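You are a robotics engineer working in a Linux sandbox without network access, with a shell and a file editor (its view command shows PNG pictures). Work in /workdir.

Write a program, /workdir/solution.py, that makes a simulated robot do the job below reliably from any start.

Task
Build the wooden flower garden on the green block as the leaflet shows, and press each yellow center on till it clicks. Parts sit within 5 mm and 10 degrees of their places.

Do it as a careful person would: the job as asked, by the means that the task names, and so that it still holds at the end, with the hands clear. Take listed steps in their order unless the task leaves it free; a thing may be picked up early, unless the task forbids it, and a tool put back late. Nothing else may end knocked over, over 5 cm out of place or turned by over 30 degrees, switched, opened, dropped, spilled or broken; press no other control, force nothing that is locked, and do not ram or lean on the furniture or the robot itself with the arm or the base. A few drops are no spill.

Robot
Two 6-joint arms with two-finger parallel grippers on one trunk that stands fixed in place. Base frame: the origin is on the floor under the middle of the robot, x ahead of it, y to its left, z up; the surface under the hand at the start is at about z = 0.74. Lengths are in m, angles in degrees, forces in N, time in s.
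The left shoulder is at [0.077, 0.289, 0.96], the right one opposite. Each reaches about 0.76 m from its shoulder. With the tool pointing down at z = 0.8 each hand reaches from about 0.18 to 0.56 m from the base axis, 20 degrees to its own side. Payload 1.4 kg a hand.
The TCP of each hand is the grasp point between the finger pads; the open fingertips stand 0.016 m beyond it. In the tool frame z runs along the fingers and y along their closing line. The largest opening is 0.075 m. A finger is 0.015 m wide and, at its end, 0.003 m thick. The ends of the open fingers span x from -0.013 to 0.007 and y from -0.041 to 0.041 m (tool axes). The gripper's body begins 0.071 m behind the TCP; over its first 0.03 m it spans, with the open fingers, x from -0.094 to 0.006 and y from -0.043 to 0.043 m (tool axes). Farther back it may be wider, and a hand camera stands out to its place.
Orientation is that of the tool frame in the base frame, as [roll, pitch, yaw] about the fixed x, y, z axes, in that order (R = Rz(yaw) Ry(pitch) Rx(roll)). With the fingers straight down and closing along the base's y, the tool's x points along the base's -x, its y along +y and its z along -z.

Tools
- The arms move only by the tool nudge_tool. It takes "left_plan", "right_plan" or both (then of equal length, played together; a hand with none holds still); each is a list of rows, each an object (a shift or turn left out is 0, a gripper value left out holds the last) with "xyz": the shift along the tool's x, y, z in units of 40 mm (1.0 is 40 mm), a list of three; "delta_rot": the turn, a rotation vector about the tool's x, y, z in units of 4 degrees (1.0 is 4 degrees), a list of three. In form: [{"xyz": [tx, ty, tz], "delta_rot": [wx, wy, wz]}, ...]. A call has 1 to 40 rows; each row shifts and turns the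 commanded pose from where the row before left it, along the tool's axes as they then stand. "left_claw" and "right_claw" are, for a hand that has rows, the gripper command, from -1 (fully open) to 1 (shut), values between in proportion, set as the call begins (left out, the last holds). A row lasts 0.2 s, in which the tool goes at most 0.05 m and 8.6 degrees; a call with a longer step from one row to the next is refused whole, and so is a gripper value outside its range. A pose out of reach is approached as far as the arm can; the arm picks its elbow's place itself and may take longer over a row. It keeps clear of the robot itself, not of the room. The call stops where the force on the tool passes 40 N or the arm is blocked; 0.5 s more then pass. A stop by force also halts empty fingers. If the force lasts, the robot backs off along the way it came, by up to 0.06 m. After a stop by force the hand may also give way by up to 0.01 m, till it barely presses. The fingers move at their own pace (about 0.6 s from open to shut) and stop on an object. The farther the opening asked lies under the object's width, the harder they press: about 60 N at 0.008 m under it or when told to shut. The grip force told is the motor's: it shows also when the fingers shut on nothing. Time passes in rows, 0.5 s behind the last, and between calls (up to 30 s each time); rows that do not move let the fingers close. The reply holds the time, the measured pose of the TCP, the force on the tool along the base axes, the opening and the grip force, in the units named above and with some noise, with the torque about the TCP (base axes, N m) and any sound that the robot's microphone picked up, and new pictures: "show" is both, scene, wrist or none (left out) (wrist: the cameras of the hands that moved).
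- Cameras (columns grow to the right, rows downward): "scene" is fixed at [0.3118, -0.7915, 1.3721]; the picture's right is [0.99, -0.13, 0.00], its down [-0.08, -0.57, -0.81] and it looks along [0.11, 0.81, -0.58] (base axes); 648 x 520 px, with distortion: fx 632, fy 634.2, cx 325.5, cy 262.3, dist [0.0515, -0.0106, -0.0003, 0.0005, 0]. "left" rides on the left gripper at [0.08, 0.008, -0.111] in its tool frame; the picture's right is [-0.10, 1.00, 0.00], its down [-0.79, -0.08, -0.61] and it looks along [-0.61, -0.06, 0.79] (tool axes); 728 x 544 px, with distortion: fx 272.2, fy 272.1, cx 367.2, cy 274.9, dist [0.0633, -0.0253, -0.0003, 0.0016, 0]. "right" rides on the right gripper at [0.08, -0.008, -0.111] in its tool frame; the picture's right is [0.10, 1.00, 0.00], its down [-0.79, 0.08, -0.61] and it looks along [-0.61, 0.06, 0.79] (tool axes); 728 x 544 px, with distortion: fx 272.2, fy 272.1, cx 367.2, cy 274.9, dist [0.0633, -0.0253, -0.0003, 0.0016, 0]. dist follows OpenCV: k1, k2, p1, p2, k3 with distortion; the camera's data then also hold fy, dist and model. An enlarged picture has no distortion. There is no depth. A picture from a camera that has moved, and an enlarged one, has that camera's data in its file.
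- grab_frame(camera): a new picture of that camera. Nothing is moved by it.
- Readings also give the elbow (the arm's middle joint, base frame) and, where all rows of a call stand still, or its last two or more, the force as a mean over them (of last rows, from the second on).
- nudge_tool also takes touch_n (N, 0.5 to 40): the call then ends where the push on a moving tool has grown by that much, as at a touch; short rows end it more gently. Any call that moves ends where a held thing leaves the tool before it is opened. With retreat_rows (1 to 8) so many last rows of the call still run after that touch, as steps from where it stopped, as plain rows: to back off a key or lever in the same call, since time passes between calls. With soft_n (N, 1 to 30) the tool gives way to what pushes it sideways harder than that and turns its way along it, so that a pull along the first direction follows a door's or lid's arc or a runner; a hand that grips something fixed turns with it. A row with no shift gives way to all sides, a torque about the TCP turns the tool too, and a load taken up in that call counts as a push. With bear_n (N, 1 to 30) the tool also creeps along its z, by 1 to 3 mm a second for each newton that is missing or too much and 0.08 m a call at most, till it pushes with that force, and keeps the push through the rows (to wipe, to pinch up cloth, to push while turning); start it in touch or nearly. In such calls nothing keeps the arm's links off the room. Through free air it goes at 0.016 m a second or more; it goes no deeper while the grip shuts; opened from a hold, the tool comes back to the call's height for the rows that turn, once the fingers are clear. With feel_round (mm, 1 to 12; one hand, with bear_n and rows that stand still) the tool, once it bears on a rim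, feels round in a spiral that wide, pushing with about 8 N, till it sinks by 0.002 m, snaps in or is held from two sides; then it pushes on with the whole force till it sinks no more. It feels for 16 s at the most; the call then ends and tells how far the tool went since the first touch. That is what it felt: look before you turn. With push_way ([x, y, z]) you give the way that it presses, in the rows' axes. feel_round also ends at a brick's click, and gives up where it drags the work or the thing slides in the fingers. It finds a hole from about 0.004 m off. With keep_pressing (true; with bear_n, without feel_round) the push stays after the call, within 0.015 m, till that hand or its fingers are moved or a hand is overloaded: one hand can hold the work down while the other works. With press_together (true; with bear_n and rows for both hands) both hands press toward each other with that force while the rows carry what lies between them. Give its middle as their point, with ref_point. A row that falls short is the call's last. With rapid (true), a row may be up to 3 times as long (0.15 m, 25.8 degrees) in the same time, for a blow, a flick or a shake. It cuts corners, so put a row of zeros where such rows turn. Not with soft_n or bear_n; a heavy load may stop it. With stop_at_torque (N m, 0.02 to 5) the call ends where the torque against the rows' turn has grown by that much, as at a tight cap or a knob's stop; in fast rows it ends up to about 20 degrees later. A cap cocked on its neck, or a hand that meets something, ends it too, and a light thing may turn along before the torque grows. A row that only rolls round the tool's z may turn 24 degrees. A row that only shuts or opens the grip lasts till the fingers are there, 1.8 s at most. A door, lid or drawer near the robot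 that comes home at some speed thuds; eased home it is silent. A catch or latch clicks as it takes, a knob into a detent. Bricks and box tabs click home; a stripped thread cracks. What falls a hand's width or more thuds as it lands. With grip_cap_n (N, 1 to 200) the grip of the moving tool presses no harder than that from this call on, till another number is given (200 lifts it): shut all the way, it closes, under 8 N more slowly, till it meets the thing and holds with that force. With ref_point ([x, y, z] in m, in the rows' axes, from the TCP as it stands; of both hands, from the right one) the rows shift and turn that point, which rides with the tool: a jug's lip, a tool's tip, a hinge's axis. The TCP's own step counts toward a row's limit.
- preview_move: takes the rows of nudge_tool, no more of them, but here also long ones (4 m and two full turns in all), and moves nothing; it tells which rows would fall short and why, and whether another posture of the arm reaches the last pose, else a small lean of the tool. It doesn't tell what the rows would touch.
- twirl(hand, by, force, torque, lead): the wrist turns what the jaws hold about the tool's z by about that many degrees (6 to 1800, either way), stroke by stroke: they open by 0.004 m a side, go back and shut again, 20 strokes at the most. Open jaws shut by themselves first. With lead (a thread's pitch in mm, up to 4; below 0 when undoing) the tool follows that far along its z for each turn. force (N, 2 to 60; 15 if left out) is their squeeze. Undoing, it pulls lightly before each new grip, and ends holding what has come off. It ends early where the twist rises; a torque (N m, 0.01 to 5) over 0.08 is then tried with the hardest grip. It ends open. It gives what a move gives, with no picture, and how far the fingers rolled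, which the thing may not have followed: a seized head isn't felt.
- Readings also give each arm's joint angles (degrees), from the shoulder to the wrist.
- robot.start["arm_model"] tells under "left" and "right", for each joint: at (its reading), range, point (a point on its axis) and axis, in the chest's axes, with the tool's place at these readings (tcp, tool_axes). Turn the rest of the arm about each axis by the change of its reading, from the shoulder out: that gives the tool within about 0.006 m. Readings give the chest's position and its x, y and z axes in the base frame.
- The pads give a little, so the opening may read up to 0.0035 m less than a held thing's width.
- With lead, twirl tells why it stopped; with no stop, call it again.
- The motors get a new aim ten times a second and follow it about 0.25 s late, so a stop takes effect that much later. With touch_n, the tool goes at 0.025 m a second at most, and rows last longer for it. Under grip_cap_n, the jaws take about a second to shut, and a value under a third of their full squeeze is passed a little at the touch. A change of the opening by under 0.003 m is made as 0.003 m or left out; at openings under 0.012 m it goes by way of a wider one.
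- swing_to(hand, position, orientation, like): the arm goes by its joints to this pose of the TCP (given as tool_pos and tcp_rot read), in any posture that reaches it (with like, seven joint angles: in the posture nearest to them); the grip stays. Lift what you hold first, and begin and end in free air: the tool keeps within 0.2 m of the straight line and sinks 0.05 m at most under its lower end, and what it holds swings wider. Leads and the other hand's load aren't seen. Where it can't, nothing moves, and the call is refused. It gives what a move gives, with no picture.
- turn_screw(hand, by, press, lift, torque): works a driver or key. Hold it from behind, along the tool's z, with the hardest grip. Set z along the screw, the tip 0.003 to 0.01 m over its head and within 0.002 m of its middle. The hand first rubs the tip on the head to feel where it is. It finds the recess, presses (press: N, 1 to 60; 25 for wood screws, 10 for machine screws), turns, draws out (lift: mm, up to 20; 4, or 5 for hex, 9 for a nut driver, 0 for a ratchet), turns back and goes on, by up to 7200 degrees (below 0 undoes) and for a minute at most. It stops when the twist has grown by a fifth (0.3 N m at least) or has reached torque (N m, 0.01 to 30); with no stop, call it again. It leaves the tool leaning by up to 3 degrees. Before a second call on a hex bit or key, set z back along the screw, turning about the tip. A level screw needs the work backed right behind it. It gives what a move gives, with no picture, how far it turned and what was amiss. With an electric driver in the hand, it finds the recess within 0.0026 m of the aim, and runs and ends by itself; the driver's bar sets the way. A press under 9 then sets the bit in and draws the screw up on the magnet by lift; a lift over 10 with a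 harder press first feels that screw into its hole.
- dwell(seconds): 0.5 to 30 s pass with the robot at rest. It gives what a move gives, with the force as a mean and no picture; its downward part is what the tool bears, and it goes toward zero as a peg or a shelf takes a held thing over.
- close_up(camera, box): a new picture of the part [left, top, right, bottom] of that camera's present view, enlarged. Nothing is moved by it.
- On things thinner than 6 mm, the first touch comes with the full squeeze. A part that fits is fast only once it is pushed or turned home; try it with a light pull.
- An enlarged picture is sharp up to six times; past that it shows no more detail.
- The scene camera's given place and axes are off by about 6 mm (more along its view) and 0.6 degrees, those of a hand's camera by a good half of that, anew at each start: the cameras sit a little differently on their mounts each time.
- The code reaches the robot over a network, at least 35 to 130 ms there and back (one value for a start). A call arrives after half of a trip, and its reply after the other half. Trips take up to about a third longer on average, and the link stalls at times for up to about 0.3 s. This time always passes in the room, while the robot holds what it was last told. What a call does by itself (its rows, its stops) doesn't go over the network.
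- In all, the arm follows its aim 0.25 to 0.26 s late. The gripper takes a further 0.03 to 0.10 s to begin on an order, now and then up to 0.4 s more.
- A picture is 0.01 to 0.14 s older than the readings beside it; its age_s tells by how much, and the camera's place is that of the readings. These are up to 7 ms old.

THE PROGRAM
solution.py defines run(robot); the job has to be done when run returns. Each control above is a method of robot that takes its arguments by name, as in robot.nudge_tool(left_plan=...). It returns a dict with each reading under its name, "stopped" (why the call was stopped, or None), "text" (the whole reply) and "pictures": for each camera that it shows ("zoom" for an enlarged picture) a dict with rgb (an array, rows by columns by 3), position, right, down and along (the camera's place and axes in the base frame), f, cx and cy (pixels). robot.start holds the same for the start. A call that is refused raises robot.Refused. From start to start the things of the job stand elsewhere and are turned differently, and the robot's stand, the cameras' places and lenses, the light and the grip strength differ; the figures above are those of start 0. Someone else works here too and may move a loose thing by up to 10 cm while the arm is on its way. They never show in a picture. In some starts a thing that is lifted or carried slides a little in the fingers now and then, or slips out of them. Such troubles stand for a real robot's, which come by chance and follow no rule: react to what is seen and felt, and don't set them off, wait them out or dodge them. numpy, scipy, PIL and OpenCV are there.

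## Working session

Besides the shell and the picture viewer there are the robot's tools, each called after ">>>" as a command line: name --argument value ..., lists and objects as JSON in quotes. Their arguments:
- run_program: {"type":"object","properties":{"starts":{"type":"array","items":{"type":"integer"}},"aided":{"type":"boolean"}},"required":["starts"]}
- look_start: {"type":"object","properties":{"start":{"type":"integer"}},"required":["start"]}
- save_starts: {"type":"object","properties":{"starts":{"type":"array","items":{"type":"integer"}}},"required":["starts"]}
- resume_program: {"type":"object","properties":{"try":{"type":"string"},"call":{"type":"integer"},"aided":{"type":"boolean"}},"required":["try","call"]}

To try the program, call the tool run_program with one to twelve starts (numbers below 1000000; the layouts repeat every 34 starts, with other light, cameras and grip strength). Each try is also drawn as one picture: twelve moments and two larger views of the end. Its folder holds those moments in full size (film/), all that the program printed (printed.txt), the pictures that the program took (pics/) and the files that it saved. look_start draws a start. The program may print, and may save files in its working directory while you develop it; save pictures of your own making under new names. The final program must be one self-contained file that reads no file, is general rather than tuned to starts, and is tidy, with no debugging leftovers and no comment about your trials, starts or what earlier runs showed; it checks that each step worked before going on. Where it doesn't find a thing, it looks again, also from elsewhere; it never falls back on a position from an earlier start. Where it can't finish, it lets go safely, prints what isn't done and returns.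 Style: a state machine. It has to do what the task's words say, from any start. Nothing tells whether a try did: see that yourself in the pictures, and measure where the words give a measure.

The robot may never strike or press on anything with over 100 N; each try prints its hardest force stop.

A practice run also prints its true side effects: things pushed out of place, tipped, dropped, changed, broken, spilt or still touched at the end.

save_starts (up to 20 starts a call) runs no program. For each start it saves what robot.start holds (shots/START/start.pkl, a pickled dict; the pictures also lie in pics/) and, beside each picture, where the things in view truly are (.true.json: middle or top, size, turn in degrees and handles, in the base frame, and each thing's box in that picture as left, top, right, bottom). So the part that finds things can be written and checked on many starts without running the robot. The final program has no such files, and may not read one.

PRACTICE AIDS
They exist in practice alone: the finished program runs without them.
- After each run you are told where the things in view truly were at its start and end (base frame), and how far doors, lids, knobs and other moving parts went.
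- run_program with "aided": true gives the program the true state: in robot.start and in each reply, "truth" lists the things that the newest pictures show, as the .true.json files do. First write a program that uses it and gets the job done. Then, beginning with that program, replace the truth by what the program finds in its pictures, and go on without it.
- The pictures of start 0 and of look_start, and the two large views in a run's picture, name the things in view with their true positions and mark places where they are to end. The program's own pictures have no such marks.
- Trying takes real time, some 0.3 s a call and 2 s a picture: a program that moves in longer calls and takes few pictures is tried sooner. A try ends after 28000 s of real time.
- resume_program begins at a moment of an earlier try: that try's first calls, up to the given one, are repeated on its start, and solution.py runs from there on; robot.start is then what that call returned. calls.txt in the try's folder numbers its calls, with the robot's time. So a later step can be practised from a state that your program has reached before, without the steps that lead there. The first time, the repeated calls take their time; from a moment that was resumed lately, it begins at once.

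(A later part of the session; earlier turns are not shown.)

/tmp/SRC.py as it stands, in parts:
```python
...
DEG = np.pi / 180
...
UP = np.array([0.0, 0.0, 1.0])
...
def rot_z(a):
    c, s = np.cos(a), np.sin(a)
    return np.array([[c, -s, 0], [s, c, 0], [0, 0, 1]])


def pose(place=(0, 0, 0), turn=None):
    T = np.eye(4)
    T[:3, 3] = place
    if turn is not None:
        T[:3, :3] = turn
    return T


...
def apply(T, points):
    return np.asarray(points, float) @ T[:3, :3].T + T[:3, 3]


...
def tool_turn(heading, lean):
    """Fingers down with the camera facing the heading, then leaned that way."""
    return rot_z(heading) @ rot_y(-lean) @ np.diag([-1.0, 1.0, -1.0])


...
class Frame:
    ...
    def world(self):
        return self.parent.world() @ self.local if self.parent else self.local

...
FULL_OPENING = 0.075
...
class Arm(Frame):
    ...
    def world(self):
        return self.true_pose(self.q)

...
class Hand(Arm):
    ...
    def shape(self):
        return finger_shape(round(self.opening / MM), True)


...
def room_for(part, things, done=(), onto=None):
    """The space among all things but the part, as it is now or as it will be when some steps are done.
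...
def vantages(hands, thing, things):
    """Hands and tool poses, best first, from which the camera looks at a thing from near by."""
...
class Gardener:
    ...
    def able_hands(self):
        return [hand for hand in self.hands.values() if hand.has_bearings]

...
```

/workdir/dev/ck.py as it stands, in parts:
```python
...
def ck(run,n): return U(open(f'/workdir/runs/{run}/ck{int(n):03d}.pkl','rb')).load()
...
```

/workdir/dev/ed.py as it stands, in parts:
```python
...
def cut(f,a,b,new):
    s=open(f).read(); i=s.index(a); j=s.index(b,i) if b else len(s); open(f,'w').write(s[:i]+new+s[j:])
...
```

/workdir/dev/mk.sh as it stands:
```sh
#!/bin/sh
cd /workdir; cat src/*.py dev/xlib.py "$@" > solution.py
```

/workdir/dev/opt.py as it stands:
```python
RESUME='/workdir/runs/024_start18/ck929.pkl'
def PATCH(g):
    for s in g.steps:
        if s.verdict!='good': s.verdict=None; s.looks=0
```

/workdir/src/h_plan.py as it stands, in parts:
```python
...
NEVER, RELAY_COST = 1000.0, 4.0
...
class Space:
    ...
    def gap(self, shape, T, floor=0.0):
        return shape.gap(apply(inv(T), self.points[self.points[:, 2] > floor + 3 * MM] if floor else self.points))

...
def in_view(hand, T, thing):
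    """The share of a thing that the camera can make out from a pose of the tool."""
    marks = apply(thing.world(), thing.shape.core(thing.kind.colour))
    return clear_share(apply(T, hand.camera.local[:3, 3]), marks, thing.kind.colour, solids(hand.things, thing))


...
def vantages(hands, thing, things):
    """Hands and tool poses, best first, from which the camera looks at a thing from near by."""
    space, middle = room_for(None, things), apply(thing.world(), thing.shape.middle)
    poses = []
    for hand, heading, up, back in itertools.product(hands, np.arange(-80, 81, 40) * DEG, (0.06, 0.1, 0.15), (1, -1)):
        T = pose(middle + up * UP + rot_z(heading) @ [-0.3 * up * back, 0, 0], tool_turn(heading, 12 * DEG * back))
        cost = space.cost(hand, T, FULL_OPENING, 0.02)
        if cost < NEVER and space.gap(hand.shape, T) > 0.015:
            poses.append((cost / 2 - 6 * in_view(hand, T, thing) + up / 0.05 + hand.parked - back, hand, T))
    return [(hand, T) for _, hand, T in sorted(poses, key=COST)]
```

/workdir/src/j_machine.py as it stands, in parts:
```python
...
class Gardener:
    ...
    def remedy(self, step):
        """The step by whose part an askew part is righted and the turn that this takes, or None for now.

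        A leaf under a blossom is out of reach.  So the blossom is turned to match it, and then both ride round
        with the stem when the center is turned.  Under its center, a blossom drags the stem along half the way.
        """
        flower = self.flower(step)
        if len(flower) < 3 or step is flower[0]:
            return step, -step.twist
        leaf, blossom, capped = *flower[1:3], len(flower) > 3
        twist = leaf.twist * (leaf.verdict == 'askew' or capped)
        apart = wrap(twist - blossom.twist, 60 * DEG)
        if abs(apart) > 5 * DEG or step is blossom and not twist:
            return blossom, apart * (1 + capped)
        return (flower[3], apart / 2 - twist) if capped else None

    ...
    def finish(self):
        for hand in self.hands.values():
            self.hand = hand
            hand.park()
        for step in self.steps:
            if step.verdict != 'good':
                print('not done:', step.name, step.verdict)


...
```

```bash
cd /workdir; cat src/i_crew.py src/f_things.py; cat dev/trace.py dev/ck.py dev/s.sh
```

```text
# --------------------------------------------------------------------------
# What a hand can do
# --------------------------------------------------------------------------

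IN_FINGERS = spread([2, 0.3, 2], [0.8, 2.5, 0.8])


class Setback(Exception):
    """Something did not go as planned."""


class Worker(Hand):
    """A hand that moves, looks and grips among the things."""

    def __init__(self, robot, belief, name, things):
        super().__init__(robot, belief, name)
        self.things, self.load, self.parked = things, None, False

    @property
    def holding(self):
        return self.squeeze > 10 and self.opening > 2 * MM

    def reach(self, T):
        q = self.posture(T)
        if q is None or leeway(q) < -2 * DEG:
            raise Setback('out of reach')
        return q

    def move(self, path, stride, free=True, **options):
        self.parked, self.burden = False, np.zeros(6)
        done = self.follow(path, stride, free, **options)
        if self.load and not self.holding:
            raise Setback(f'the {self.load.name} has slipped out of the fingers')
        if not done:
            raise Setback('the hand ran into something')

    def travel(self, goal, opening=None, **options):
        """Go to a posture over everything, and set the opening on the way."""
        if self.adrift:
            self.adrift = False
            self.resync()
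        space, gape = room_for(self.load, self.things), opening or self.opening
        path = space.route(self, goal, gape, 16 * MM) or space.route(self, goal, gape, 9 * MM)
        if not path:
            raise Setback('there is no free way')
        self.move(path, 0.04, **options, **(self.claw(opening) if opening else {}))

    def park(self):
        if not self.parked:
            self.travel(inverse(pose([0.26, -0.38 * self.side, 1.04], tool_turn(0, 15 * DEG)), self.side))
            self.parked = True

    def glide(self, T, stride=0.02, free=False, **options):
        """Go straight to a true pose nearby."""
        here = self.world()
        step = pose_twist(inv(here) @ T)
        shares = np.linspace(0, 1, int(max(norm(step[:3]) / 0.025, norm(step[3:]) / (6 * DEG))) + 2)[1:]
        self.move([self.reach(between(here, T, share)) for share in shares], stride, free, **options)

    def lift(self, height, **options):
        self.glide(shifted(self.world(), height * UP), **options)

    def withdraw(self):
        """Rise in one plain row, which also works after a stop and close to the trunk."""
        for ahead in (0, 0.02):
            if self.send([shifted(self.aim, [ahead, 0, 0.035])], 1):
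                break
        self.burden = np.zeros(6)

    def settle(self, T, above):
        """Come down on T from a pose above it, every joint with a run-up, which makes it stop true."""
        near = self.reach(T)
        run_up = self.reach(above) - near
        self.move([near + np.copysign(np.maximum(np.abs(run_up), 0.6 * DEG), run_up)], 0.02)
        self.move([near], 0.005)

    def bear(self, T, force, **options):
        """Stay at T and push the held part with a force, by leading each joint as its softness needs."""
        torques = push_torques(self.q, self.side, self.load.local[:3, 3], force)
        friction = self.lag.mean(0) + np.tanh(torques / 0.5) * (self.lag[1] - self.lag[0]) / 2
        self.burden = -torques
        target = forward(self.reach(T) + friction + torques / STIFFNESS, self.side)
        step = pose_twist(inv(self.aim) @ target)
        rows = int(max(norm(step[:3]) / 0.005, norm(step[3:]) / (2 * DEG))) + 1
        return self.send([between(self.aim, target, (k + 1) / rows) for k in range(rows)], 1, **options)

    def claw(self, opening):
        return {self.name + '_claw': 1 - 2 * opening / FULL_OPENING}

    def fingers(self, opening, **options):
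        self.send([], 4, **self.claw(opening), **options)

    def view(self):
        """The picture that came with the last move, else a new one."""
        pictures = self.reply['pictures']
        if self.name not in pictures:
            pictures.update(self.robot.grab_frame(camera=self.name)['pictures'])
        return View(self, pictures[self.name], self.things)

    def close_up(self, wide, points):
        """An enlarged view of some points of the base frame."""
        picture = wide.picture
        pixels = picture.project(apply(inv(self.camera.world()), points))
        size = np.array([picture.width, picture.height])
        half = size * np.clip(((np.ptp(pixels, axis=0) + 24) / size).max(), 1 / 6, 0.6) / 2
        middle = np.clip((pixels.min(0) + pixels.max(0)) / 2, half, size - half)
        box = np.r_[middle - half, middle + half].round().astype(int).tolist()
        view = View(self, self.robot.close_up(camera=self.name, box=box)['pictures']['zoom'], self.things)
        self.told = view.picture.told @ inv(picture.told) @ self.told
        self.arrive(inverse(self.told, self.side))
        return view

    def see_load(self, view, share=1.0):
        """Fit the held part.  It is taken to have slid only if that explains the picture clearly better."""
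        self.loosen(0.1)
        still, cov = view.fit(self.load, 3), self.belief.cov.copy()
        self.loosen(share)
        slid = view.fit(self.load, 18, least=0.85 if self.load.name == 'fence' else None)
        if still and not (slid and slid.count > 1.1 * still.count + 2):
            self.belief.cov = cov
            return view.accept(self.load, still)
        return view.accept(self.load, slid)

    def loosen(self, share=1.0):
        """Allow for the held part having slid between the pads."""
        lever = carry(inv(pose(PAD * UP)) @ self.load.local)
        swivel = carry(pose(-apply(inv(self.load.local), PAD * UP)))[:, 5] * self.load.kind.swivel * DEG
        self.load.doubt((lever @ IN_FINGERS @ lever.T + np.outer(swivel, swivel)) * share ** 2)

# --------------------------------------------------------------------------
# The things of the job
# --------------------------------------------------------------------------

HOLE_DEPTH = 18
CELL = 2 * MM


class Rest:
    """A way in which a shape can lie, tilted by so many degrees, and its coloured footprint from above."""

    def __init__(self, shape, colour, tilt, symmetry):
        turn, self.symmetry = rot_y(tilt * DEG), 1 if 0 < tilt < 180 else symmetry
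        self.T = pose([0, 0, TABLE - (shape.points @ turn[2]).min()], turn)
        lumps = [apply(self.T, shape.points[lump]) for lump, own in zip(shape.lumps, shape.colours) if own == colour]
        corners = np.vstack(lumps)
        middle = (corners.min(0) + corners.max(0)) / 2
        self.T[:2, 3] -= middle[:2]
        self.height = (middle[2] + corners[:, 2].max()) / 2
        self.lumps = [(lump - middle)[:, :2] for lump in lumps]
        self.reach = max(norm(lump, axis=1).max() for lump in self.lumps)
        steps = int(np.ceil(2 * np.pi / self.symmetry * self.reach / (7 * MM)))
        self.yaws = np.arange(steps) * 2 * np.pi / self.symmetry / steps
        rivals = 1 if self.symmetry > 1 else 2 if self.reach > 0.04 else 10  # a footprint leaves these turns open
        self.rival_turns = np.arange(rivals) * 2 * np.pi / rivals

    @functools.lru_cache(maxsize=None)
    def stamp(self, yaw):
        """A filter that answers 1 where the colour fills the footprint and not the band around it."""
        half = int(self.reach / CELL) + 7
        inside = np.zeros((2 * half + 1, 2 * half + 1), np.uint8)
        for lump in self.lumps:
            cells = lump @ rot_z(yaw)[:2, :2].T / CELL + half
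            cv2.fillConvexPoly(inside, cv2.convexHull(np.int32(cells[:, ::-1] * 8)), 1, shift=3)
        away = cv2.distanceTransform(1 - inside, cv2.DIST_L2, 3)
        band = (away > 2) & (away < 6)
        return np.float32(inside / inside.sum() - band / band.sum())


class Kind:
    """What things of a kind share.  Symmetry is the number of equal turns about the upright axis.

    It lies on the table at one of the tilts, and after a fall also at one of the tumbles (degrees).
    The swivel is how many degrees it may turn about its axis between the pads.
    """

    def __init__(self, shape, colour, symmetry, holds=(), tilts=(0,), tumbles=(), swivel=0):
        self.shape, self.colour, self.symmetry, self.holds, self.swivel = shape, colour, symmetry, holds, swivel
        self.support = 0.5 if colour == 'wood' else 0.68
        self.rests, self.tumbles = ([Rest(shape, colour, tilt, symmetry) for tilt in some] for some in (tilts, tumbles))


# The place of the finger pads (mm), the hand's heading (degrees), the width (mm), and how much of the part is hidden.
Hold = collections.namedtuple('Hold', 'pads heading width cost', defaults=[0])

ROUND = 24
KINDS = {
    'lawn': Kind(LAWN, 'lawn', 1),
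    'holder': Kind(HOLDER, 'wood', 1),
    'fence': Kind(fence_shape(), 'white', 2, [Hold((x, 0, 47), 0, 6, (x - 9) ** 2 / 900) for x in range(-54, 19, 18)],
                  tilts=()),
    'toadstool': Kind(TOADSTOOL, 'red', ROUND, [Hold((0, 0, 36), 0, 32)], tilts=(0, 72.5, 95)),
    'leaf': Kind(leaf_shape(), 'green', 2, [Hold((0, 0, 8), 90, 60), Hold((17, 0, 8), 0, 20),
                                            Hold((-17, 0, 8), 0, 20, 2)], swivel=6),
    'center': Kind(CENTER, 'yellow', ROUND, [Hold((0, 0, 9), 0, 19)], tumbles=(22, 90, 180)),
    **{name + ' stem': Kind(stem_shape(height), 'green', ROUND, [Hold((0, 0, height - 36), 0, 8)], tilts=(),
                            tumbles=[94 if name == 'short' else 88]) for name, height in STEM_HEIGHTS.items()},
    **{colour + ' blossom': Kind(blossom_shape(colour), colour, 6, [Hold((0, 0, 8), 90, 55)], swivel=3)
       for colour in ('pink', 'purple', 'red')},
}


class Thing(Frame):
    """A block or part.  Its parent is the hand or thing that carries it; on the table it has none."""

    def __init__(self, belief, name):
        super().__init__(belief)
        self.name, self.kind, self.shape = name, KINDS[name], KINDS[name].shape
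        self.eyes, self.placed, self.packed, self.fallen = [], False, name in HOLDER_PLACES, False
        self.spin = 0.0  # the turn that it is to be given on its stem

    @property
    def found(self):
        return bool(self.eyes) and (not isinstance(self.parent, Thing) or self.parent.found)

    @property
    def certain(self):
        """Seen from two places well apart, which rules out a likeness printed on the leaflet."""
        return self.found and (self.parent is not None or norm(np.ptp(self.eyes, axis=0)) > 0.04)

    @property
    def upright(self):
        return tilt_of(self.world()) < 25 * DEG

    @property
    def rests(self):
        return self.kind.rests + self.kind.tumbles * self.fallen

    def forget(self):
        """It is not where it was believed to be, and so perhaps neither is the holder that it stood in."""
        self.eyes = []
        if self.packed and self.parent:
            self.parent.eyes = []

    def lose(self):
        """It has fallen, and may lie anywhere and anyhow."""
        self.eyes, self.placed, self.packed, self.fallen = [], False, False, True

    def lay(self, T, shift=60, turn=25):
        """Believe it to lie on the table at T, give or take so many mm and degrees."""
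        self.put(None, T, np.zeros((6, 6)))
        self.stir(shift, turn)

    def stir(self, shift=2, turn=3):
        """Allow for a loose thing having been nudged."""
        if self.parent is None:
            lever = carry(pose(self.local[:3, 3] - apply(self.local, self.shape.middle), self.local[:3, :3]))
            rise, rock = (min(shift, 4), min(turn, 8)) if self.fallen else (0.3, 0.15 if self.upright else 1.5)
            self.doubt(lever @ spread([shift, shift, rise], [rock, rock, turn]) @ lever.T)
        elif self.packed:
            self.doubt(spread(0.6, np.array([0.5, 0.1, 0.15] if self.name == 'fence' else 0.85) * min(turn, 5)))

    def handy(self):
        """The pose to grip it at.  The fence has play in the holder and is tipped away from the stems."""
        if self.name != 'fence' or not self.packed:
            return self.world()
        return self.world() @ at_mm(z=9) @ pose(turn=rot_x(4 * DEG)) @ at_mm(z=-9)

    def cloud(self):
        return apply(self.world(), self.shape.cloud)


def solids(things, *but):
    """The shapes and poses of all that may be in a camera's way."""
    return [(TRUNK_PLATE, np.eye(4))] + [(thing.shape, thing.world()) for thing in things
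                                         if thing.found and thing not in but]
# dev wrapper: traces states, fits and moves; checkpoints for resume
import copy
TN={'fence':'picket fence','lawn':'lawn block','holder':'stem block','toadstool':'wooden toadstool','leaf':'leaf pair','center':'flower center'}
OUT=open('trace.txt','w'); G=[None]
def say(*a): print(*a,file=OUT,flush=True)
def fm(x,n=1): return '['+' '.join(('%.'+str(n)+'f')%v for v in x)+']'
Spy.__getstate__=lambda s:{'x':0}
Spy.__setstate__=lambda s,d:None
def _ga(s,name):
    if name.startswith('__') or name=='r': raise AttributeError(name)
    def f(**k):
        r=getattr(s.r,name)(**k); s.note(name,k,r); return r
    return f
Spy.__getattr__=_ga
_fit=View.fit
def fit(self,thing,restarts=0,start=None,least=None):
    made=[]; F=globals()['Fit']
    class Rec(F):
        def __init__(s,*a,**k): F.__init__(s,*a,**k); made.append(s)
    globals()['Fit']=Rec
    try: r=_fit(self,thing,restarts,start,least)
    finally: globals()['Fit']=F
    b=r or max(made,key=lambda f:f.count); g=G[0]
    if g and (thing is g.part or thing.placed or thing.name=='lawn'):
        n=max(i for i,e in enumerate(LOG) if e['pics'] and abs(next(iter(e['pics'].values()))['f']-self.picture.f)<.01)
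        LOG[n]['extra'].setdefault('fits',[]).append(dict(name=thing.name,ok=r is not None,T=b.T,guess=b.guess,prior=inv(b.trust),start=start,restarts=restarts,screens=[(next((t.name for t in self.things if t.shape is sh),round(self.hand.opening/MM)),T) for sh,T in self.screens(thing) if sh is not HOLES and sh is not TRUNK_PLATE]))
        say('    #%d %s %s f%d sup %.2f n%d d%s s%s'%(n,'fit' if r else 'FAIL',thing.name,self.picture.f,b.support,b.count,fm(vec(inv(b.guess)@b.T)),fm(sig(b.cov),2)))
    return r
View.fit=fit
_send=Arm.send
def send(self,aims,still=0,**o):
    r=_send(self,aims,still,**o); g=G[0]; t=self.reply['text']
    ex=' '.join(l for l in t.split('\n') if not l.startswith(('left','right','chest','time','stops so')) and 'ictur' not in l)[:200]
    if g and g.now in('line_up','enter','straighten','release','press','grip','set_down') or not r:
        say('    @%d t%.0f'%(len(LOG)-1,self.reply['time']),'off',fm((g.offset()+g.aside)/MM) if self.load and g.step else fm(self.world()[:3,3]/MM),'F',fm(self.force),'op %.1f sq %.0f'%(self.opening/MM,self.squeeze),'' if r else 'STOP',ex if (not r or 'heard' in t) else '')
    return r
Arm.send=send
def wrap_state(name):
    f=getattr(Gardener,name)
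    def g(self):
        self.now=name; G[0]=self
        if name in CHECKPOINTS: rf,self.refusal=self.refusal,None; pickle.dump(self,open('ck%03d.pkl'%(len(LOG)-1),'wb')); self.refusal=rf
        say('%s @%d t%.0f'%(name.upper(),len(LOG)-1,self.hand.reply['time']),*(('%s %s lean %.0f x%.0f cost %.1f%s'%(self.part.name,self.haul.hand.name,self.haul.grip.lean/DEG,self.haul.grip.T[0,3]/MM,self.haul.cost,' RELAY'*(self.haul.spot is not None)),) if name=='approach' else (self.trouble,) if name=='recover' else ()))
        if name=='choose': say('    ',''.join('.?#P'[int(t.found)+int(t.certain)+int(t.placed)] for t in self.things))
        if name=='choose' and sum(s.part is not None for s in self.steps)>=LIMIT: return self.finish
        if name=='enter': say('    =off',fm((self.offset()+self.aside)/MM),'tilt %.1f'%(tilt_of(self.step.goal())/DEG))
        r=f(self)
        if name=='check': say('    =chk',' '.join('%s:%s'%(s.name[:3]+s.name[-1],'?' if not s.verdict else ('!'*(s.verdict!='good')+'%.0f/%.0f'%(wrap(yaw_of(s.part.local),2*np.pi/s.part.kind.symmetry)/DEG if s.part.kind.symmetry<ROUND else tilt_of(s.part.local)/DEG,(s.part.local[2,3]-s.seat[2,3])/MM))) for s in self.flower(self.step)))
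        return r
    g.__name__=name; setattr(Gardener,name,g)
CHECKPOINTS=('choose',); LIMIT=99; RESUME=None; PATCH=lambda g:None
for _n in [n for n in('survey','choose','search','approach','grip','carry','sight','line_up','enter','back_out','straighten','press','release','check','set_down','recover','finish','inspect','put_away','let_go') if hasattr(Gardener,n)]: wrap_state(_n)
def run(robot):
    import types; m=types.ModuleType(__name__); m.__dict__.update(globals()); sys.modules[__name__]=m
    R=Spy(robot)
    try:
        if RESUME:
            g=pickle.load(open(RESUME,'rb'))
            for h in g.hands.values(): h.robot=R
            for t in g.things: t.__dict__.setdefault('spin',0.0)
            for st in g.steps: st.__dict__.setdefault('fixes',0); st.__dict__.setdefault('twist',0.); st.gentle=st.base.name!='lawn' and st.name!='leaf'
            g.__dict__.setdefault('tries',collections.Counter())
            PATCH(g); g.refusal=R.Refused; g.run(g.choose)
        else: g=Gardener(R); g.run(g.survey)
    finally: R.dump()
from devlib import *
import types,io
class Spy: 
    def __setstate__(s,d): pass
class U(pickle.Unpickler):
    def find_class(s,m,n):
        return globals()[n] if n in globals() and m.split('.')[0] not in('numpy','scipy','builtins','collections','copyreg','functools') else super().find_class(m,n)
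def ck(run,n): return U(open(f'/workdir/runs/{run}/ck{int(n):03d}.pkl','rb')).load()
def hs(h): return 'None' if h is None or h.hand is None else '%s %s lean %.0f cost %.1f%s'%(h.part.name,h.hand.name,h.grip.lean/DEG,h.cost,'' if h.spot is None else ' RELAY %s'%(h.spot[:2,3]*1000).round())
#!/bin/sh
# sh dev/s.sh RUN [from to] : compact trace without the harmless hidden-stem fails
python3 /workdir/dev/sm.py "$@" | sed -E 's/ !(shor|midd|long)#[0-9]+\(\.[0-9]+\)//g; s/(\*-?[0-9]+N\([^)]*\))( \*-?[0-9]+N\([^)]*\))+/\1/g' | cut -c1-${W:-330}
```

```bash
cd /workdir; cat src/g_sight.py src/e_arm.py
```

```text
# --------------------------------------------------------------------------
# Seeing: keeping the belief in step with the pictures
# --------------------------------------------------------------------------

SEARCH_GRID = np.stack(np.meshgrid(np.arange(0.14, 0.76, CELL), np.arange(-0.66, 0.46, CELL), 0, indexing='ij'),
                       -1)[:, :, 0]


def peaks(answers, least, apart):
    """The cells of the highest few answers."""
    for _ in range(4):
        row, column = np.unravel_index(answers.argmax(), answers.shape)
        if answers[row, column] < least:
            return
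        yield row, column
        cv2.circle(answers, (int(column), int(row)), int(apart / CELL) + 2, 0, -1)


class Hand(Arm):
    """An arm with its camera, whose true mount is found from how the fingers show."""

    def __init__(self, robot, belief, name):
        super().__init__(robot, belief, name)
        picture = Picture(robot.start['pictures'][name])
        self.camera, self.has_bearings = Frame(belief), False
        self.mishaps = []  # tool poses at which something went wrong
        self.dice = np.random.default_rng(0)
        self.camera.put(self, inv(self.told) @ picture.told, spread(3, 0.35))
        guess, cov, _ = belief.relation(self.camera, self)
        palm = Shape('dark', [box((-99, 9), (-70, 70), (-100, -42))])
        fit = Fit(picture, finger_shape(round(self.opening / MM), False), guess, cov, [(palm, guess)])
        if fit.support > 0.5:
            belief.learn(self.camera, self, fit)

    @property
    def shape(self):
        return finger_shape(round(self.opening / MM), True)


class View:
    """One picture of a hand's camera, held against the believed things."""

    def __init__(self, hand, data, things):
        self.hand, self.picture, self.things = hand, Picture(data), things
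        self.belief, self.camera = hand.belief, hand.camera

    def screens(self, thing):
        back, lawn = inv(self.camera.world()), self.things[0]
        others = [(self.hand.shape, self.hand.world()), *solids(self.things, thing)]
        others += [(HOLES, lawn.world())] * (thing.kind.colour == 'green' and lawn.found)
        return [(shape, back @ T) for shape, T in others]

    def sees(self, points, screens):
        """Which points of the camera's frame are in the picture and behind no screen."""
        free = self.picture.shows(self.picture.project(points)) & (points[:, 2] > 0.02)
        for screen, place in screens:
            back = inv(place)
            free[free] = ~screen.hides(back[:3, 3], apply(back, points[free]), 0.5 * MM)
        return free

    def filled(self, thing, T=None):
        """The share of a thing that is in sight, and the share of that which shows its colour."""
        T = inv(self.camera.world()) @ thing.world() if T is None else T
        points = apply(T, thing.shape.core(thing.kind.colour))
        free = self.sees(points + unit(points) * -4 * MM, self.screens(thing))
        if not free.any():
            return 0.0, 0.0
        columns, rows = np.int32(self.picture.project(points[free]) + 0.5).T
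        return free.mean(), self.picture.mask(thing.kind.colour)[rows, columns].mean()

    def fit(self, thing, restarts=0, start=None, least=None):
        """The best fit of a thing near where it is believed to be, or near a start.  None if it is poor."""
        guess, cov, _ = self.belief.relation(self.camera, thing)
        scope = None if start is None else spread(3 + 40 * thing.shape.radius, 4)
        screens, dice = self.screens(thing), self.hand.dice
        best = Fit(self.picture, thing.shape, guess, cov, screens, start, scope)
        for attempt in range(restarts):
            if best.support > 0.96:
                break
            if start is None and (attempt % 3 != 1 or best.support < 0.25):
                around, scatter, scope = guess, cov * (attempt > 0), cov / 6
            elif best.support > 0.25:
                around, scatter, scope = best.T, best.cov * 100, best.cov * 400
            else:
                break
            around = around @ twist_pose(dice.multivariate_normal(np.zeros(6), scatter))
            best = max(best, Fit(self.picture, thing.shape, guess, cov, screens, around, scope),
                       key=lambda fit: fit.count)
        change = pose_twist(inv(guess) @ best.T)
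        good = best.support > (least or thing.kind.support) and best.count >= 9 and change @ inv(cov) @ change < 45
        return best if good else None

    def observe(self, thing, restarts=0, start=None):
        return self.accept(thing, self.fit(thing, restarts, start))

    def glance(self, thing):
        """Let a fit move a thing's estimate, but leave the last word to a closer view."""
        fit = self.fit(thing, 6)
        if fit:
            self.belief.learn(self.camera, thing, fit, for_good=False)
        return fit

    def accept(self, thing, fit):
        """Learn from a fit, if there is one.  A large correction is fitted anew before it counts."""
        if fit and norm(pose_twist(inv(fit.guess) @ fit.T)[3:5]) > 1.5 * DEG:
            self.belief.learn(self.camera, thing, fit, for_good=False)
            fit = self.fit(thing, 6, fit.T) or fit
        if fit:
            self.belief.learn(self.camera, thing, fit)
            thing.eyes.append(self.camera.world()[:3, 3])
        return fit

    def track(self, thing):
        """Observe a loose thing where it was, or else close by."""
        fit = self.observe(thing)
        if not fit and self.filled(thing)[0] > 0.4:
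            cov = self.belief.cov.copy()
            thing.stir(6, 8)
            fit = self.fit(thing, 6, least=thing.kind.support + 0.1)
            if not (fit and self.merit(thing, fit) > 0 and self.accept(thing, fit)):
                self.belief.cov, fit = cov, None
        return fit

    def guesses(self, thing):
        """Sets of rival poses on the table where a thing's colour has the form of its footprint."""
        picture, back = self.picture, inv(self.camera.world())
        mask = np.float32(picture.mask(thing.kind.colour))
        for other in self.things:
            if other.found and other is not thing and other.kind.colour == thing.kind.colour:
                pixels = picture.project(apply(back @ other.world(), other.shape.points))
                for lump in other.shape.lumps:
                    cv2.fillConvexPoly(mask, cv2.convexHull(np.int32(np.clip(pixels[lump], -3000, 3000))), 0)
        ground = SEARCH_GRID.copy()
        for block in self.things[:2]:
            if block.found and thing.fallen:
                over = np.abs(apply(inv(block.world()), SEARCH_GRID + TABLE * UP)) < block.shape.points.max(0)
                ground[over[..., 0] & over[..., 1], 2] = -block.shape.points[:, 2].min()
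        for rest in thing.rests:
            grid = apply(back, ground + rest.height * UP)
            above = cv2.remap(mask, np.float32(picture.project(grid)), None, cv2.INTER_LINEAR) * (grid[..., 2] > 0.03)
            answers = np.array([cv2.filter2D(above, -1, rest.stamp(yaw), borderType=cv2.BORDER_CONSTANT)
                                for yaw in rest.yaws])
            for cell in peaks(answers.max(0), 0.42 if thing.name != 'holder' else 0.3, rest.reach):
                yaw = rest.yaws[answers[:, cell[0], cell[1]].argmax()]
                yield [pose(ground[cell], rot_z(yaw + turn)) @ rest.T for turn in rest.rival_turns]

    def merit(self, thing, fit):
        """How well the picture bears a fit out.  The holder is known best by the stems that stand in it."""
        stems = [other.name for other in self.things if other.packed and 'stem' in other.name]
        if not fit or thing.name != 'holder' or not stems:
            return fit.count * fit.support if fit else 0
        posts = [(*HOLDER_PLACES[name], z) for name in stems for z in range(6, 50, 4)]
        pixels = self.picture.project(apply(fit.T, np.array(posts) * MM))
        columns, rows = np.int32(pixels[self.picture.shows(pixels)] + 0.5).T
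        return fit.count * (self.picture.mask('green')[rows, columns].sum() / len(posts) - 0.3)

    def find(self, thing):
        """Search for a thing whose place is not known."""
        back, holder = inv(self.camera.world()), self.things[1]
        if thing.packed and holder.found:
            thing.put(holder, at_mm(*HOLDER_PLACES[thing.name], -HOLE_DEPTH), np.zeros((6, 6)))
            thing.stir()
            if self.track(thing):
                return True
        finds = []
        for T in itertools.chain.from_iterable(self.guesses(thing)):
            thing.lay(T)
            fit = self.fit(thing, 3, back @ T)
            if self.merit(thing, fit) > 0:
                sight, coloured = self.filled(thing, fit.T)
                if sight > 0.6 and coloured > thing.kind.support - 0.15:
                    finds.append((-self.merit(thing, fit), T, fit.T))
        for _, T, start in sorted(finds, key=COST):
            thing.lay(T)
            if self.observe(thing, 0, start):
                return True
        return False

    def take_bearings(self, lawn):
        """The lawn block tells how far off a hand's readings are.  False if this picture cannot be trusted."""
        if not lawn.found:
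            return self.find(lawn)
        if self.accept(lawn, self.fit(lawn, 2, least=0.58 if self.hand.has_bearings else None)):
            return True
        if self.hand.has_bearings and self.filled(lawn)[0] < 0.5:
            return True
        for rivals in self.guesses(lawn):
            T = min(rivals, key=lambda T: abs(wrap(yaw_of(T) - yaw_of(lawn.world()))))
            start = inv(self.camera.world()) @ T
            for _ in range(2):
                if self.observe(lawn, 3, start):
                    return True
                self.hand.doubt(ARM_DOUBT / 10)
                lawn.doubt(spread([40, 40, 0], [0, 0, 15]))
        return False

    def review(self):
        """Check every thing that is not in a hand or in its place, and search for the missing."""
        if not self.take_bearings(self.things[0]):
            return
        self.hand.has_bearings = True
        loose = [thing for thing in self.things[1:] if not thing.placed and not isinstance(thing.parent, Hand)]
        for thing in loose:
            if thing.found and not self.track(thing):
                sight, coloured = self.filled(thing)
                if sight > 0.6 and coloured < 0.3 or sight > 0.8 and not thing.certain:
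                    thing.forget()
        for thing in loose:
            if not thing.found:
                self.find(thing)

# --------------------------------------------------------------------------
# An arm: moving it in spite of soft joints, and knowing where it truly is
# --------------------------------------------------------------------------

FULL_OPENING = 0.075
FRICTION_LAG = np.array([[-0.2, -0.85, -0.45, -0.45, -0.33, -0.35], [0.13, 0.6, 0.6, 0.25, 0.27, 0.28]]) * DEG
STIFFNESS = np.array([80, 80, 80, 10, 10, 10.0])  # of the joints, in N m per radian
BACKLASH = np.array([0.115, 0.04, 0.01, 0.02, 0.05, 0.045]) * DEG
SAG = np.array([0, 0.045, 0, 0.45, 0.7, 0]) * DEG
WANDER = np.array([0.07, 0.05, 0.05, 0.1, 0.1, 0.12]) * DEG
ARM_DOUBT = np.diag(np.r_[np.array([1.5, 1.5, 1.5, 2.2, 2.2, 2.2, 0, 0.04, 0.04, 0.25, 0.4, 0]) * DEG, WANDER,
                          np.full(3, 4 * MM), np.full(3, 0.6 * DEG)] ** 2)


def weight_torques(q, side):
    """Roughly what the arm's own weight puts on each joint, in N m."""
    joints, T = arm_chain(q, side)
    masses = np.vstack([joints, apply(T, [-0.04, 0, -0.1])]) @ rot_z(side * q[0])
    levers = [[12.3, 6.2, 7.0, 6.9][k:] @ (masses[k + 1:] - masses[k]) for k in range(4)]
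    return np.array([0, *(lever[0] for lever in levers[:3]), -side * levers[3][1] * np.cos(q[1:4].sum()), 0])


def push_torques(q, side, point, force):
    """The joint torques that make a point of the tool frame push with a force."""
    places = np.array([apply(forward(q + step, side), point) for step in np.vstack([np.zeros(6), np.eye(6) * 1e-5])])
    return (places[1:] - places[0]) @ force / 1e-5


class Arm(Frame):
    """The tool's frame.

    The filter estimates what the readings miss: per joint an offset, a sag under
    weight and an error that wanders with the posture, and the shoulder's true pose.
    """

    def __init__(self, robot, belief, name):
        super().__init__(belief, 24)
        self.robot, self.name, self.side = robot, name, 1 if name == 'right' else -1
        self.errors = np.r_[np.zeros(6), SAG, np.zeros(12)]
        self.doubt(ARM_DOUBT)
        self.lag, self.loose, self.burden, self.q = FRICTION_LAG.copy(), np.zeros(6), np.zeros(6), None
        self.clicks = 0
        self.read(robot.start)
        self.aim, self.adrift = self.told, False

    def true_pose(self, q, errors=None):
        offset, sag, wander, mount = (self.errors if errors is None else errors).reshape(4, 6)
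        T = forward(q + self.loose + offset + wander + sag * (weight_torques(q, self.side) + self.burden), self.side)
        return shifted(twist_pose(mount) @ shifted(T, -shoulder(self.side)), shoulder(self.side))

    def posture(self, T, rounds=3):
        """The readings at which the tool is truly at T, or None out of reach."""
        told = T
        for _ in range(rounds):
            q = inverse(told, self.side)
            if q is None:
                return None
            told = told @ inv(self.true_pose(q)) @ T
        return inverse(told, self.side)

    def world(self):
        return self.true_pose(self.q)

    def levers(self):
        levers, back = np.zeros((6, len(self.belief.cov))), inv(self.world())
        levers[:, self.slot] = np.transpose([pose_twist(back @ self.true_pose(self.q, self.errors + step)) / 1e-5
                                             for step in np.eye(24) * 1e-5])
        return levers

    def correct(self, step):
        self.errors = self.errors + step

    def arrive(self, q):
        """Account for a change of the joint readings."""
        if self.q is not None:
            self.loose = np.clip(self.loose - (q - self.q), -BACKLASH, BACKLASH)
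            travel = np.abs(q - self.q)
            kept = np.exp(-travel.max() / (25 * DEG)) * (1 - 0.25 * np.minimum(travel / (0.3 * DEG), 1))
            own = np.arange(12, 18) + self.slot.start
            self.errors[12:18] *= kept
            self.belief.cov[own, :] *= kept[:, None]
            self.belief.cov[:, own] *= kept
            self.belief.cov[own, own] += (1 - kept ** 2) * WANDER ** 2
        self.q = q

    def read(self, reply):
        name = self.name
        turn = Rotation.from_euler('xyz', reply[name + '_tcp_rot'], degrees=True).as_matrix()
        self.told = pose(reply[name + '_tool_pos'], turn)
        q = inverse(self.told, self.side)
        self.arrive(np.delete(reply[name + '_joint angles'], 2) * DEG if q is None else q)
        self.opening, self.squeeze = reply[name + '_opening'], reply[name + '_finger_force']
        self.force, self.reply = np.array(reply[name + '_ft_force']), reply
        self.clicks += any(line.startswith('heard') and ('snap' in line or 'click' in line)
                           for line in reply['text'].splitlines())

    def send(self, aims, still=0, **options):
        """Take the commanded pose through the aims, one row each.  False if that was cut short."""
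        aims = list(aims) + [aims[-1] if len(aims) else self.aim] * still
        for first in range(0, len(aims), 40):
            rows = []
            for aim in aims[first:first + 40]:
                step = pose_twist(inv(self.aim) @ aim)
                rows.append({'xyz': (step[:3] / 0.04).tolist(), 'delta_rot': (step[3:] / (4 * DEG)).tolist()})
                self.aim = aim
            self.read(self.robot.nudge_tool(**{self.name + '_plan': rows}, **options))
            if self.reply['stopped'] or 'out of reach' in self.reply['text']:
                self.aim, self.adrift = self.told, True
                return False
        return True

    def resync(self):
        """A stop leaves the commanded pose unknown; this sets it anew.  Free air only."""
        told, reply, name = self.told, self.reply, self.name
        self.read(self.robot.swing_to(hand=name, position=reply[name + '_tool_pos'],
                                      orientation=reply[name + '_tcp_rot'], like=reply[name + '_joint angles']))
        self.aim = told

    def follow(self, path, stride, free, **options):
        """Go through joint postures.  Each command leads by its joint's lag, which is learnt in free air."""
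        here, command = self.q, inverse(self.aim, self.side)
        command, aims = here if command is None else command, [self.aim]
        for goal in path:
            self.arrive(here)
            travel, forth = np.abs(goal - here), (goal > here).astype(int)
            lead = np.where(travel > 0.04 * DEG, self.lag[forth, range(6)], command - here)
            for target, length in ((here + lead, 0.04), (goal + lead, stride)):
                ends = [forward(command + (target - command) * share, self.side) for share in np.linspace(0, 1, 5)]
                steps = np.array([pose_twist(inv(a) @ b) for a, b in zip(ends, ends[1:])])
                rows = 4 * max(norm(steps[:, :3], axis=1).max(), norm(steps[:, 3:], axis=1).max() / 3.3) / length
                shares = np.linspace(0, 1, int(rows) + 2)[1:] if rows > 0.002 else []
                aims += [forward(command + (target - command) * share, self.side) for share in shares]
                command = target
            start, here = here, goal
        done = self.send(aims[1:], **{'still': 1, **options})
        if done and free:
            slid = (travel > 0.3 * DEG) & ((self.q - start) * (goal - start) > 0)
            self.lag[forth, range(6)] += 0.4 * slid * np.clip(goal - self.q, -0.8 * DEG, 0.8 * DEG)
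            self.lag = np.clip(self.lag, FRICTION_LAG - 2 * DEG, FRICTION_LAG + 2 * DEG)
        return done
```

```bash
cd /workdir; export OMP_NUM_THREADS=1; cat > /tmp/v1.py <<'E'
import sys; sys.path.insert(0,'/workdir/dev')
from ck import *
g=ck('024_start18',929)
for s in g.steps:
    if s.part and s.base is not g.lawn:
        th=s.part; space, middle = room_for(None, g.things), apply(th.world(), th.shape.middle)
        v=vantages(g.able_hands(), th, g.things)
        print(s.name, s.base.name, (middle*1000).round(), len(v))
E
PYTHONPATH=/workdir:/workdir/dev python3 /tmp/v1.py
```

```text
Traceback (most recent call last):
  File "/tmp/v1.py", line 2, in <module>
    from ck import *
  File "/workdir/dev/ck.py", line 1, in <module>
    from devlib import *
  File "/workdir/dev/devlib.py", line 4, in <module>
    exec(compile(_src,'/tmp/SRC.py','exec'),globals())
    ~~~~^^^^^^^^^^^^^^^^^^^^^^^^^^^^^^^^^^^^^^^^^^^^^^
  File "/tmp/SRC.py", line 13, in <module>
    import cv2
ModuleNotFoundError: No module named 'cv2'
```

```bash
cd /workdir; export OMP_NUM_THREADS=1; echo "PP=$PYTHONPATH"; python3 /tmp/v1.py
```

```text
leaf short stem [ 520.00 -106.00  796.00] 0
leaf middling stem [ 494.00 -252.00  825.00] 4
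leaf long stem [ 499.00 -183.00  860.00] 2
pink blossom short stem [ 520.00 -107.00  838.00] 0
red blossom middling stem [ 495.00 -250.00  868.00] 4
purple blossom long stem [ 497.00 -184.00  904.00] 1
center short stem [ 520.00 -106.00  852.00] 0
center middling stem [ 496.00 -250.00  882.00] 3
center long stem [ 496.00 -185.00  918.00] 0
```

```bash
cd /workdir; export OMP_NUM_THREADS=1; cat > /tmp/e1.py <<'E'
from dev.ed import *
cut(H,"    for hand, heading, up, back in itertools.product(hands","    return [(hand, T) for _, hand, T in sorted(poses",
"""    for hand, heading, up, (back, lean) in itertools.product(hands, np.arange(-80, 81, 40) * DEG, (0.06, 0.1, 0.15),
                                                             ((0.3, 12), (-0.3, -12), (0.9, 12), (0.8, 28))):
        T = pose(middle + up * UP + rot_z(heading) @ [-back * up, 0, 0], tool_turn(heading, lean * DEG))
        cost = space.cost(hand, T, FULL_OPENING, 0.02)
        if cost < NEVER and space.gap(hand.shape, T) > 0.015:
            far = up * np.hypot(1, back) / 0.05 + 2 * (lean < 0)
            poses.append((cost / 2 - 6 * in_view(hand, T, thing) + far + hand.parked, hand, T))
""")
E
cat dev/ed.py; python3 /tmp/e1.py; tail -16 src/h_plan.py; python3 /tmp/v1.py
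```

```text
def sub(f,a,b,n=1):
    s=open(f).read(); assert s.count(a)>=1,(f,a); open(f,'w').write(s.replace(a,b) if n==0 else s.replace(a,b,n))
def cut(f,a,b,new):
    s=open(f).read(); i=s.index(a); j=s.index(b,i) if b else len(s); open(f,'w').write(s[:i]+new+s[j:])
A,B,C,D,E,F,G,H,I,J=['/workdir/src/'+n+'.py' for n in 'a_geometry b_shapes c_vision d_belief e_arm f_things g_sight h_plan i_crew j_machine'.split()]
            poses.append((cost, tool))
    return [tool for _, tool in sorted(poses, key=COST)]


def vantages(hands, thing, things):
    """Hands and tool poses, best first, from which the camera looks at a thing from near by."""
    space, middle = room_for(None, things), apply(thing.world(), thing.shape.middle)
    poses = []
    for hand, heading, up, (back, lean) in itertools.product(hands, np.arange(-80, 81, 40) * DEG, (0.06, 0.1, 0.15),
                                                             ((0.3, 12), (-0.3, -12), (0.9, 12), (0.8, 28))):
        T = pose(middle + up * UP + rot_z(heading) @ [-back * up, 0, 0], tool_turn(heading, lean * DEG))
        cost = space.cost(hand, T, FULL_OPENING, 0.02)
        if cost < NEVER and space.gap(hand.shape, T) > 0.015:
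            far = up * np.hypot(1, back) / 0.05 + 2 * (lean < 0)
            poses.append((cost / 2 - 6 * in_view(hand, T, thing) + far + hand.parked, hand, T))
    return [(hand, T) for _, hand, T in sorted(poses, key=COST)]
leaf short stem [ 520.00 -106.00  796.00] 15
leaf middling stem [ 494.00 -252.00  825.00] 20
leaf long stem [ 499.00 -183.00  860.00] 20
pink blossom short stem [ 520.00 -107.00  838.00] 11
red blossom middling stem [ 495.00 -250.00  868.00] 20
purple blossom long stem [ 497.00 -184.00  904.00] 12
center short stem [ 520.00 -106.00  852.00] 10
center middling stem [ 496.00 -250.00  882.00] 16
center long stem [ 496.00 -185.00  918.00] 9
```

```bash
cd /workdir; export OMP_NUM_THREADS=1; cat > /tmp/e1.py <<'E'
from dev.ed import *
sub(J,"return blossom, apart * (1 + capped)","return blossom, apart * (1 + 0.6 * capped)")
sub(J,"Under its center, a blossom drags the stem along half the way.","Under its center, a blossom drags the stem part of the way.")
sub(J,"""            if step.verdict != 'good':
                print('not done:', step.name, step.verdict)""","""            if step.verdict != 'good':
                fault = 'is not on' if not step.part else 'sits askew' if step.verdict else 'could not be checked'
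                print(f'Not done: the {step.name} on the {step.base.name} {fault}.')""")
E
python3 /tmp/e1.py; echo "LIMIT=99" > dev/opt.py; sh dev/mk.sh dev/trace.py dev/opt.py; timeout 500 python3 dev/mock.py 2 2>&1 | tail -5
```

```text
Not done: the center on the long stem is not on.
calls 292 sim 552 real 123
[('lon', 0, 28, -18), ('mid', 75, 28, -18), ('sho', -75, 28, -18), ('fen', -35, -34, -18), ('pin', -75, 28, 67), ('pur', 1, 28, 132), ('red', 75, 28, 97), ('toa', 76, -31, -18), ('lea', -75, 28, 25), ('lea', 75, 28, 55), ('lea', 0, 28, 90), ('cen', -77, 29, 76), ('cen', -13, 44, 110), ('cen', 74, 29, 106)]
```

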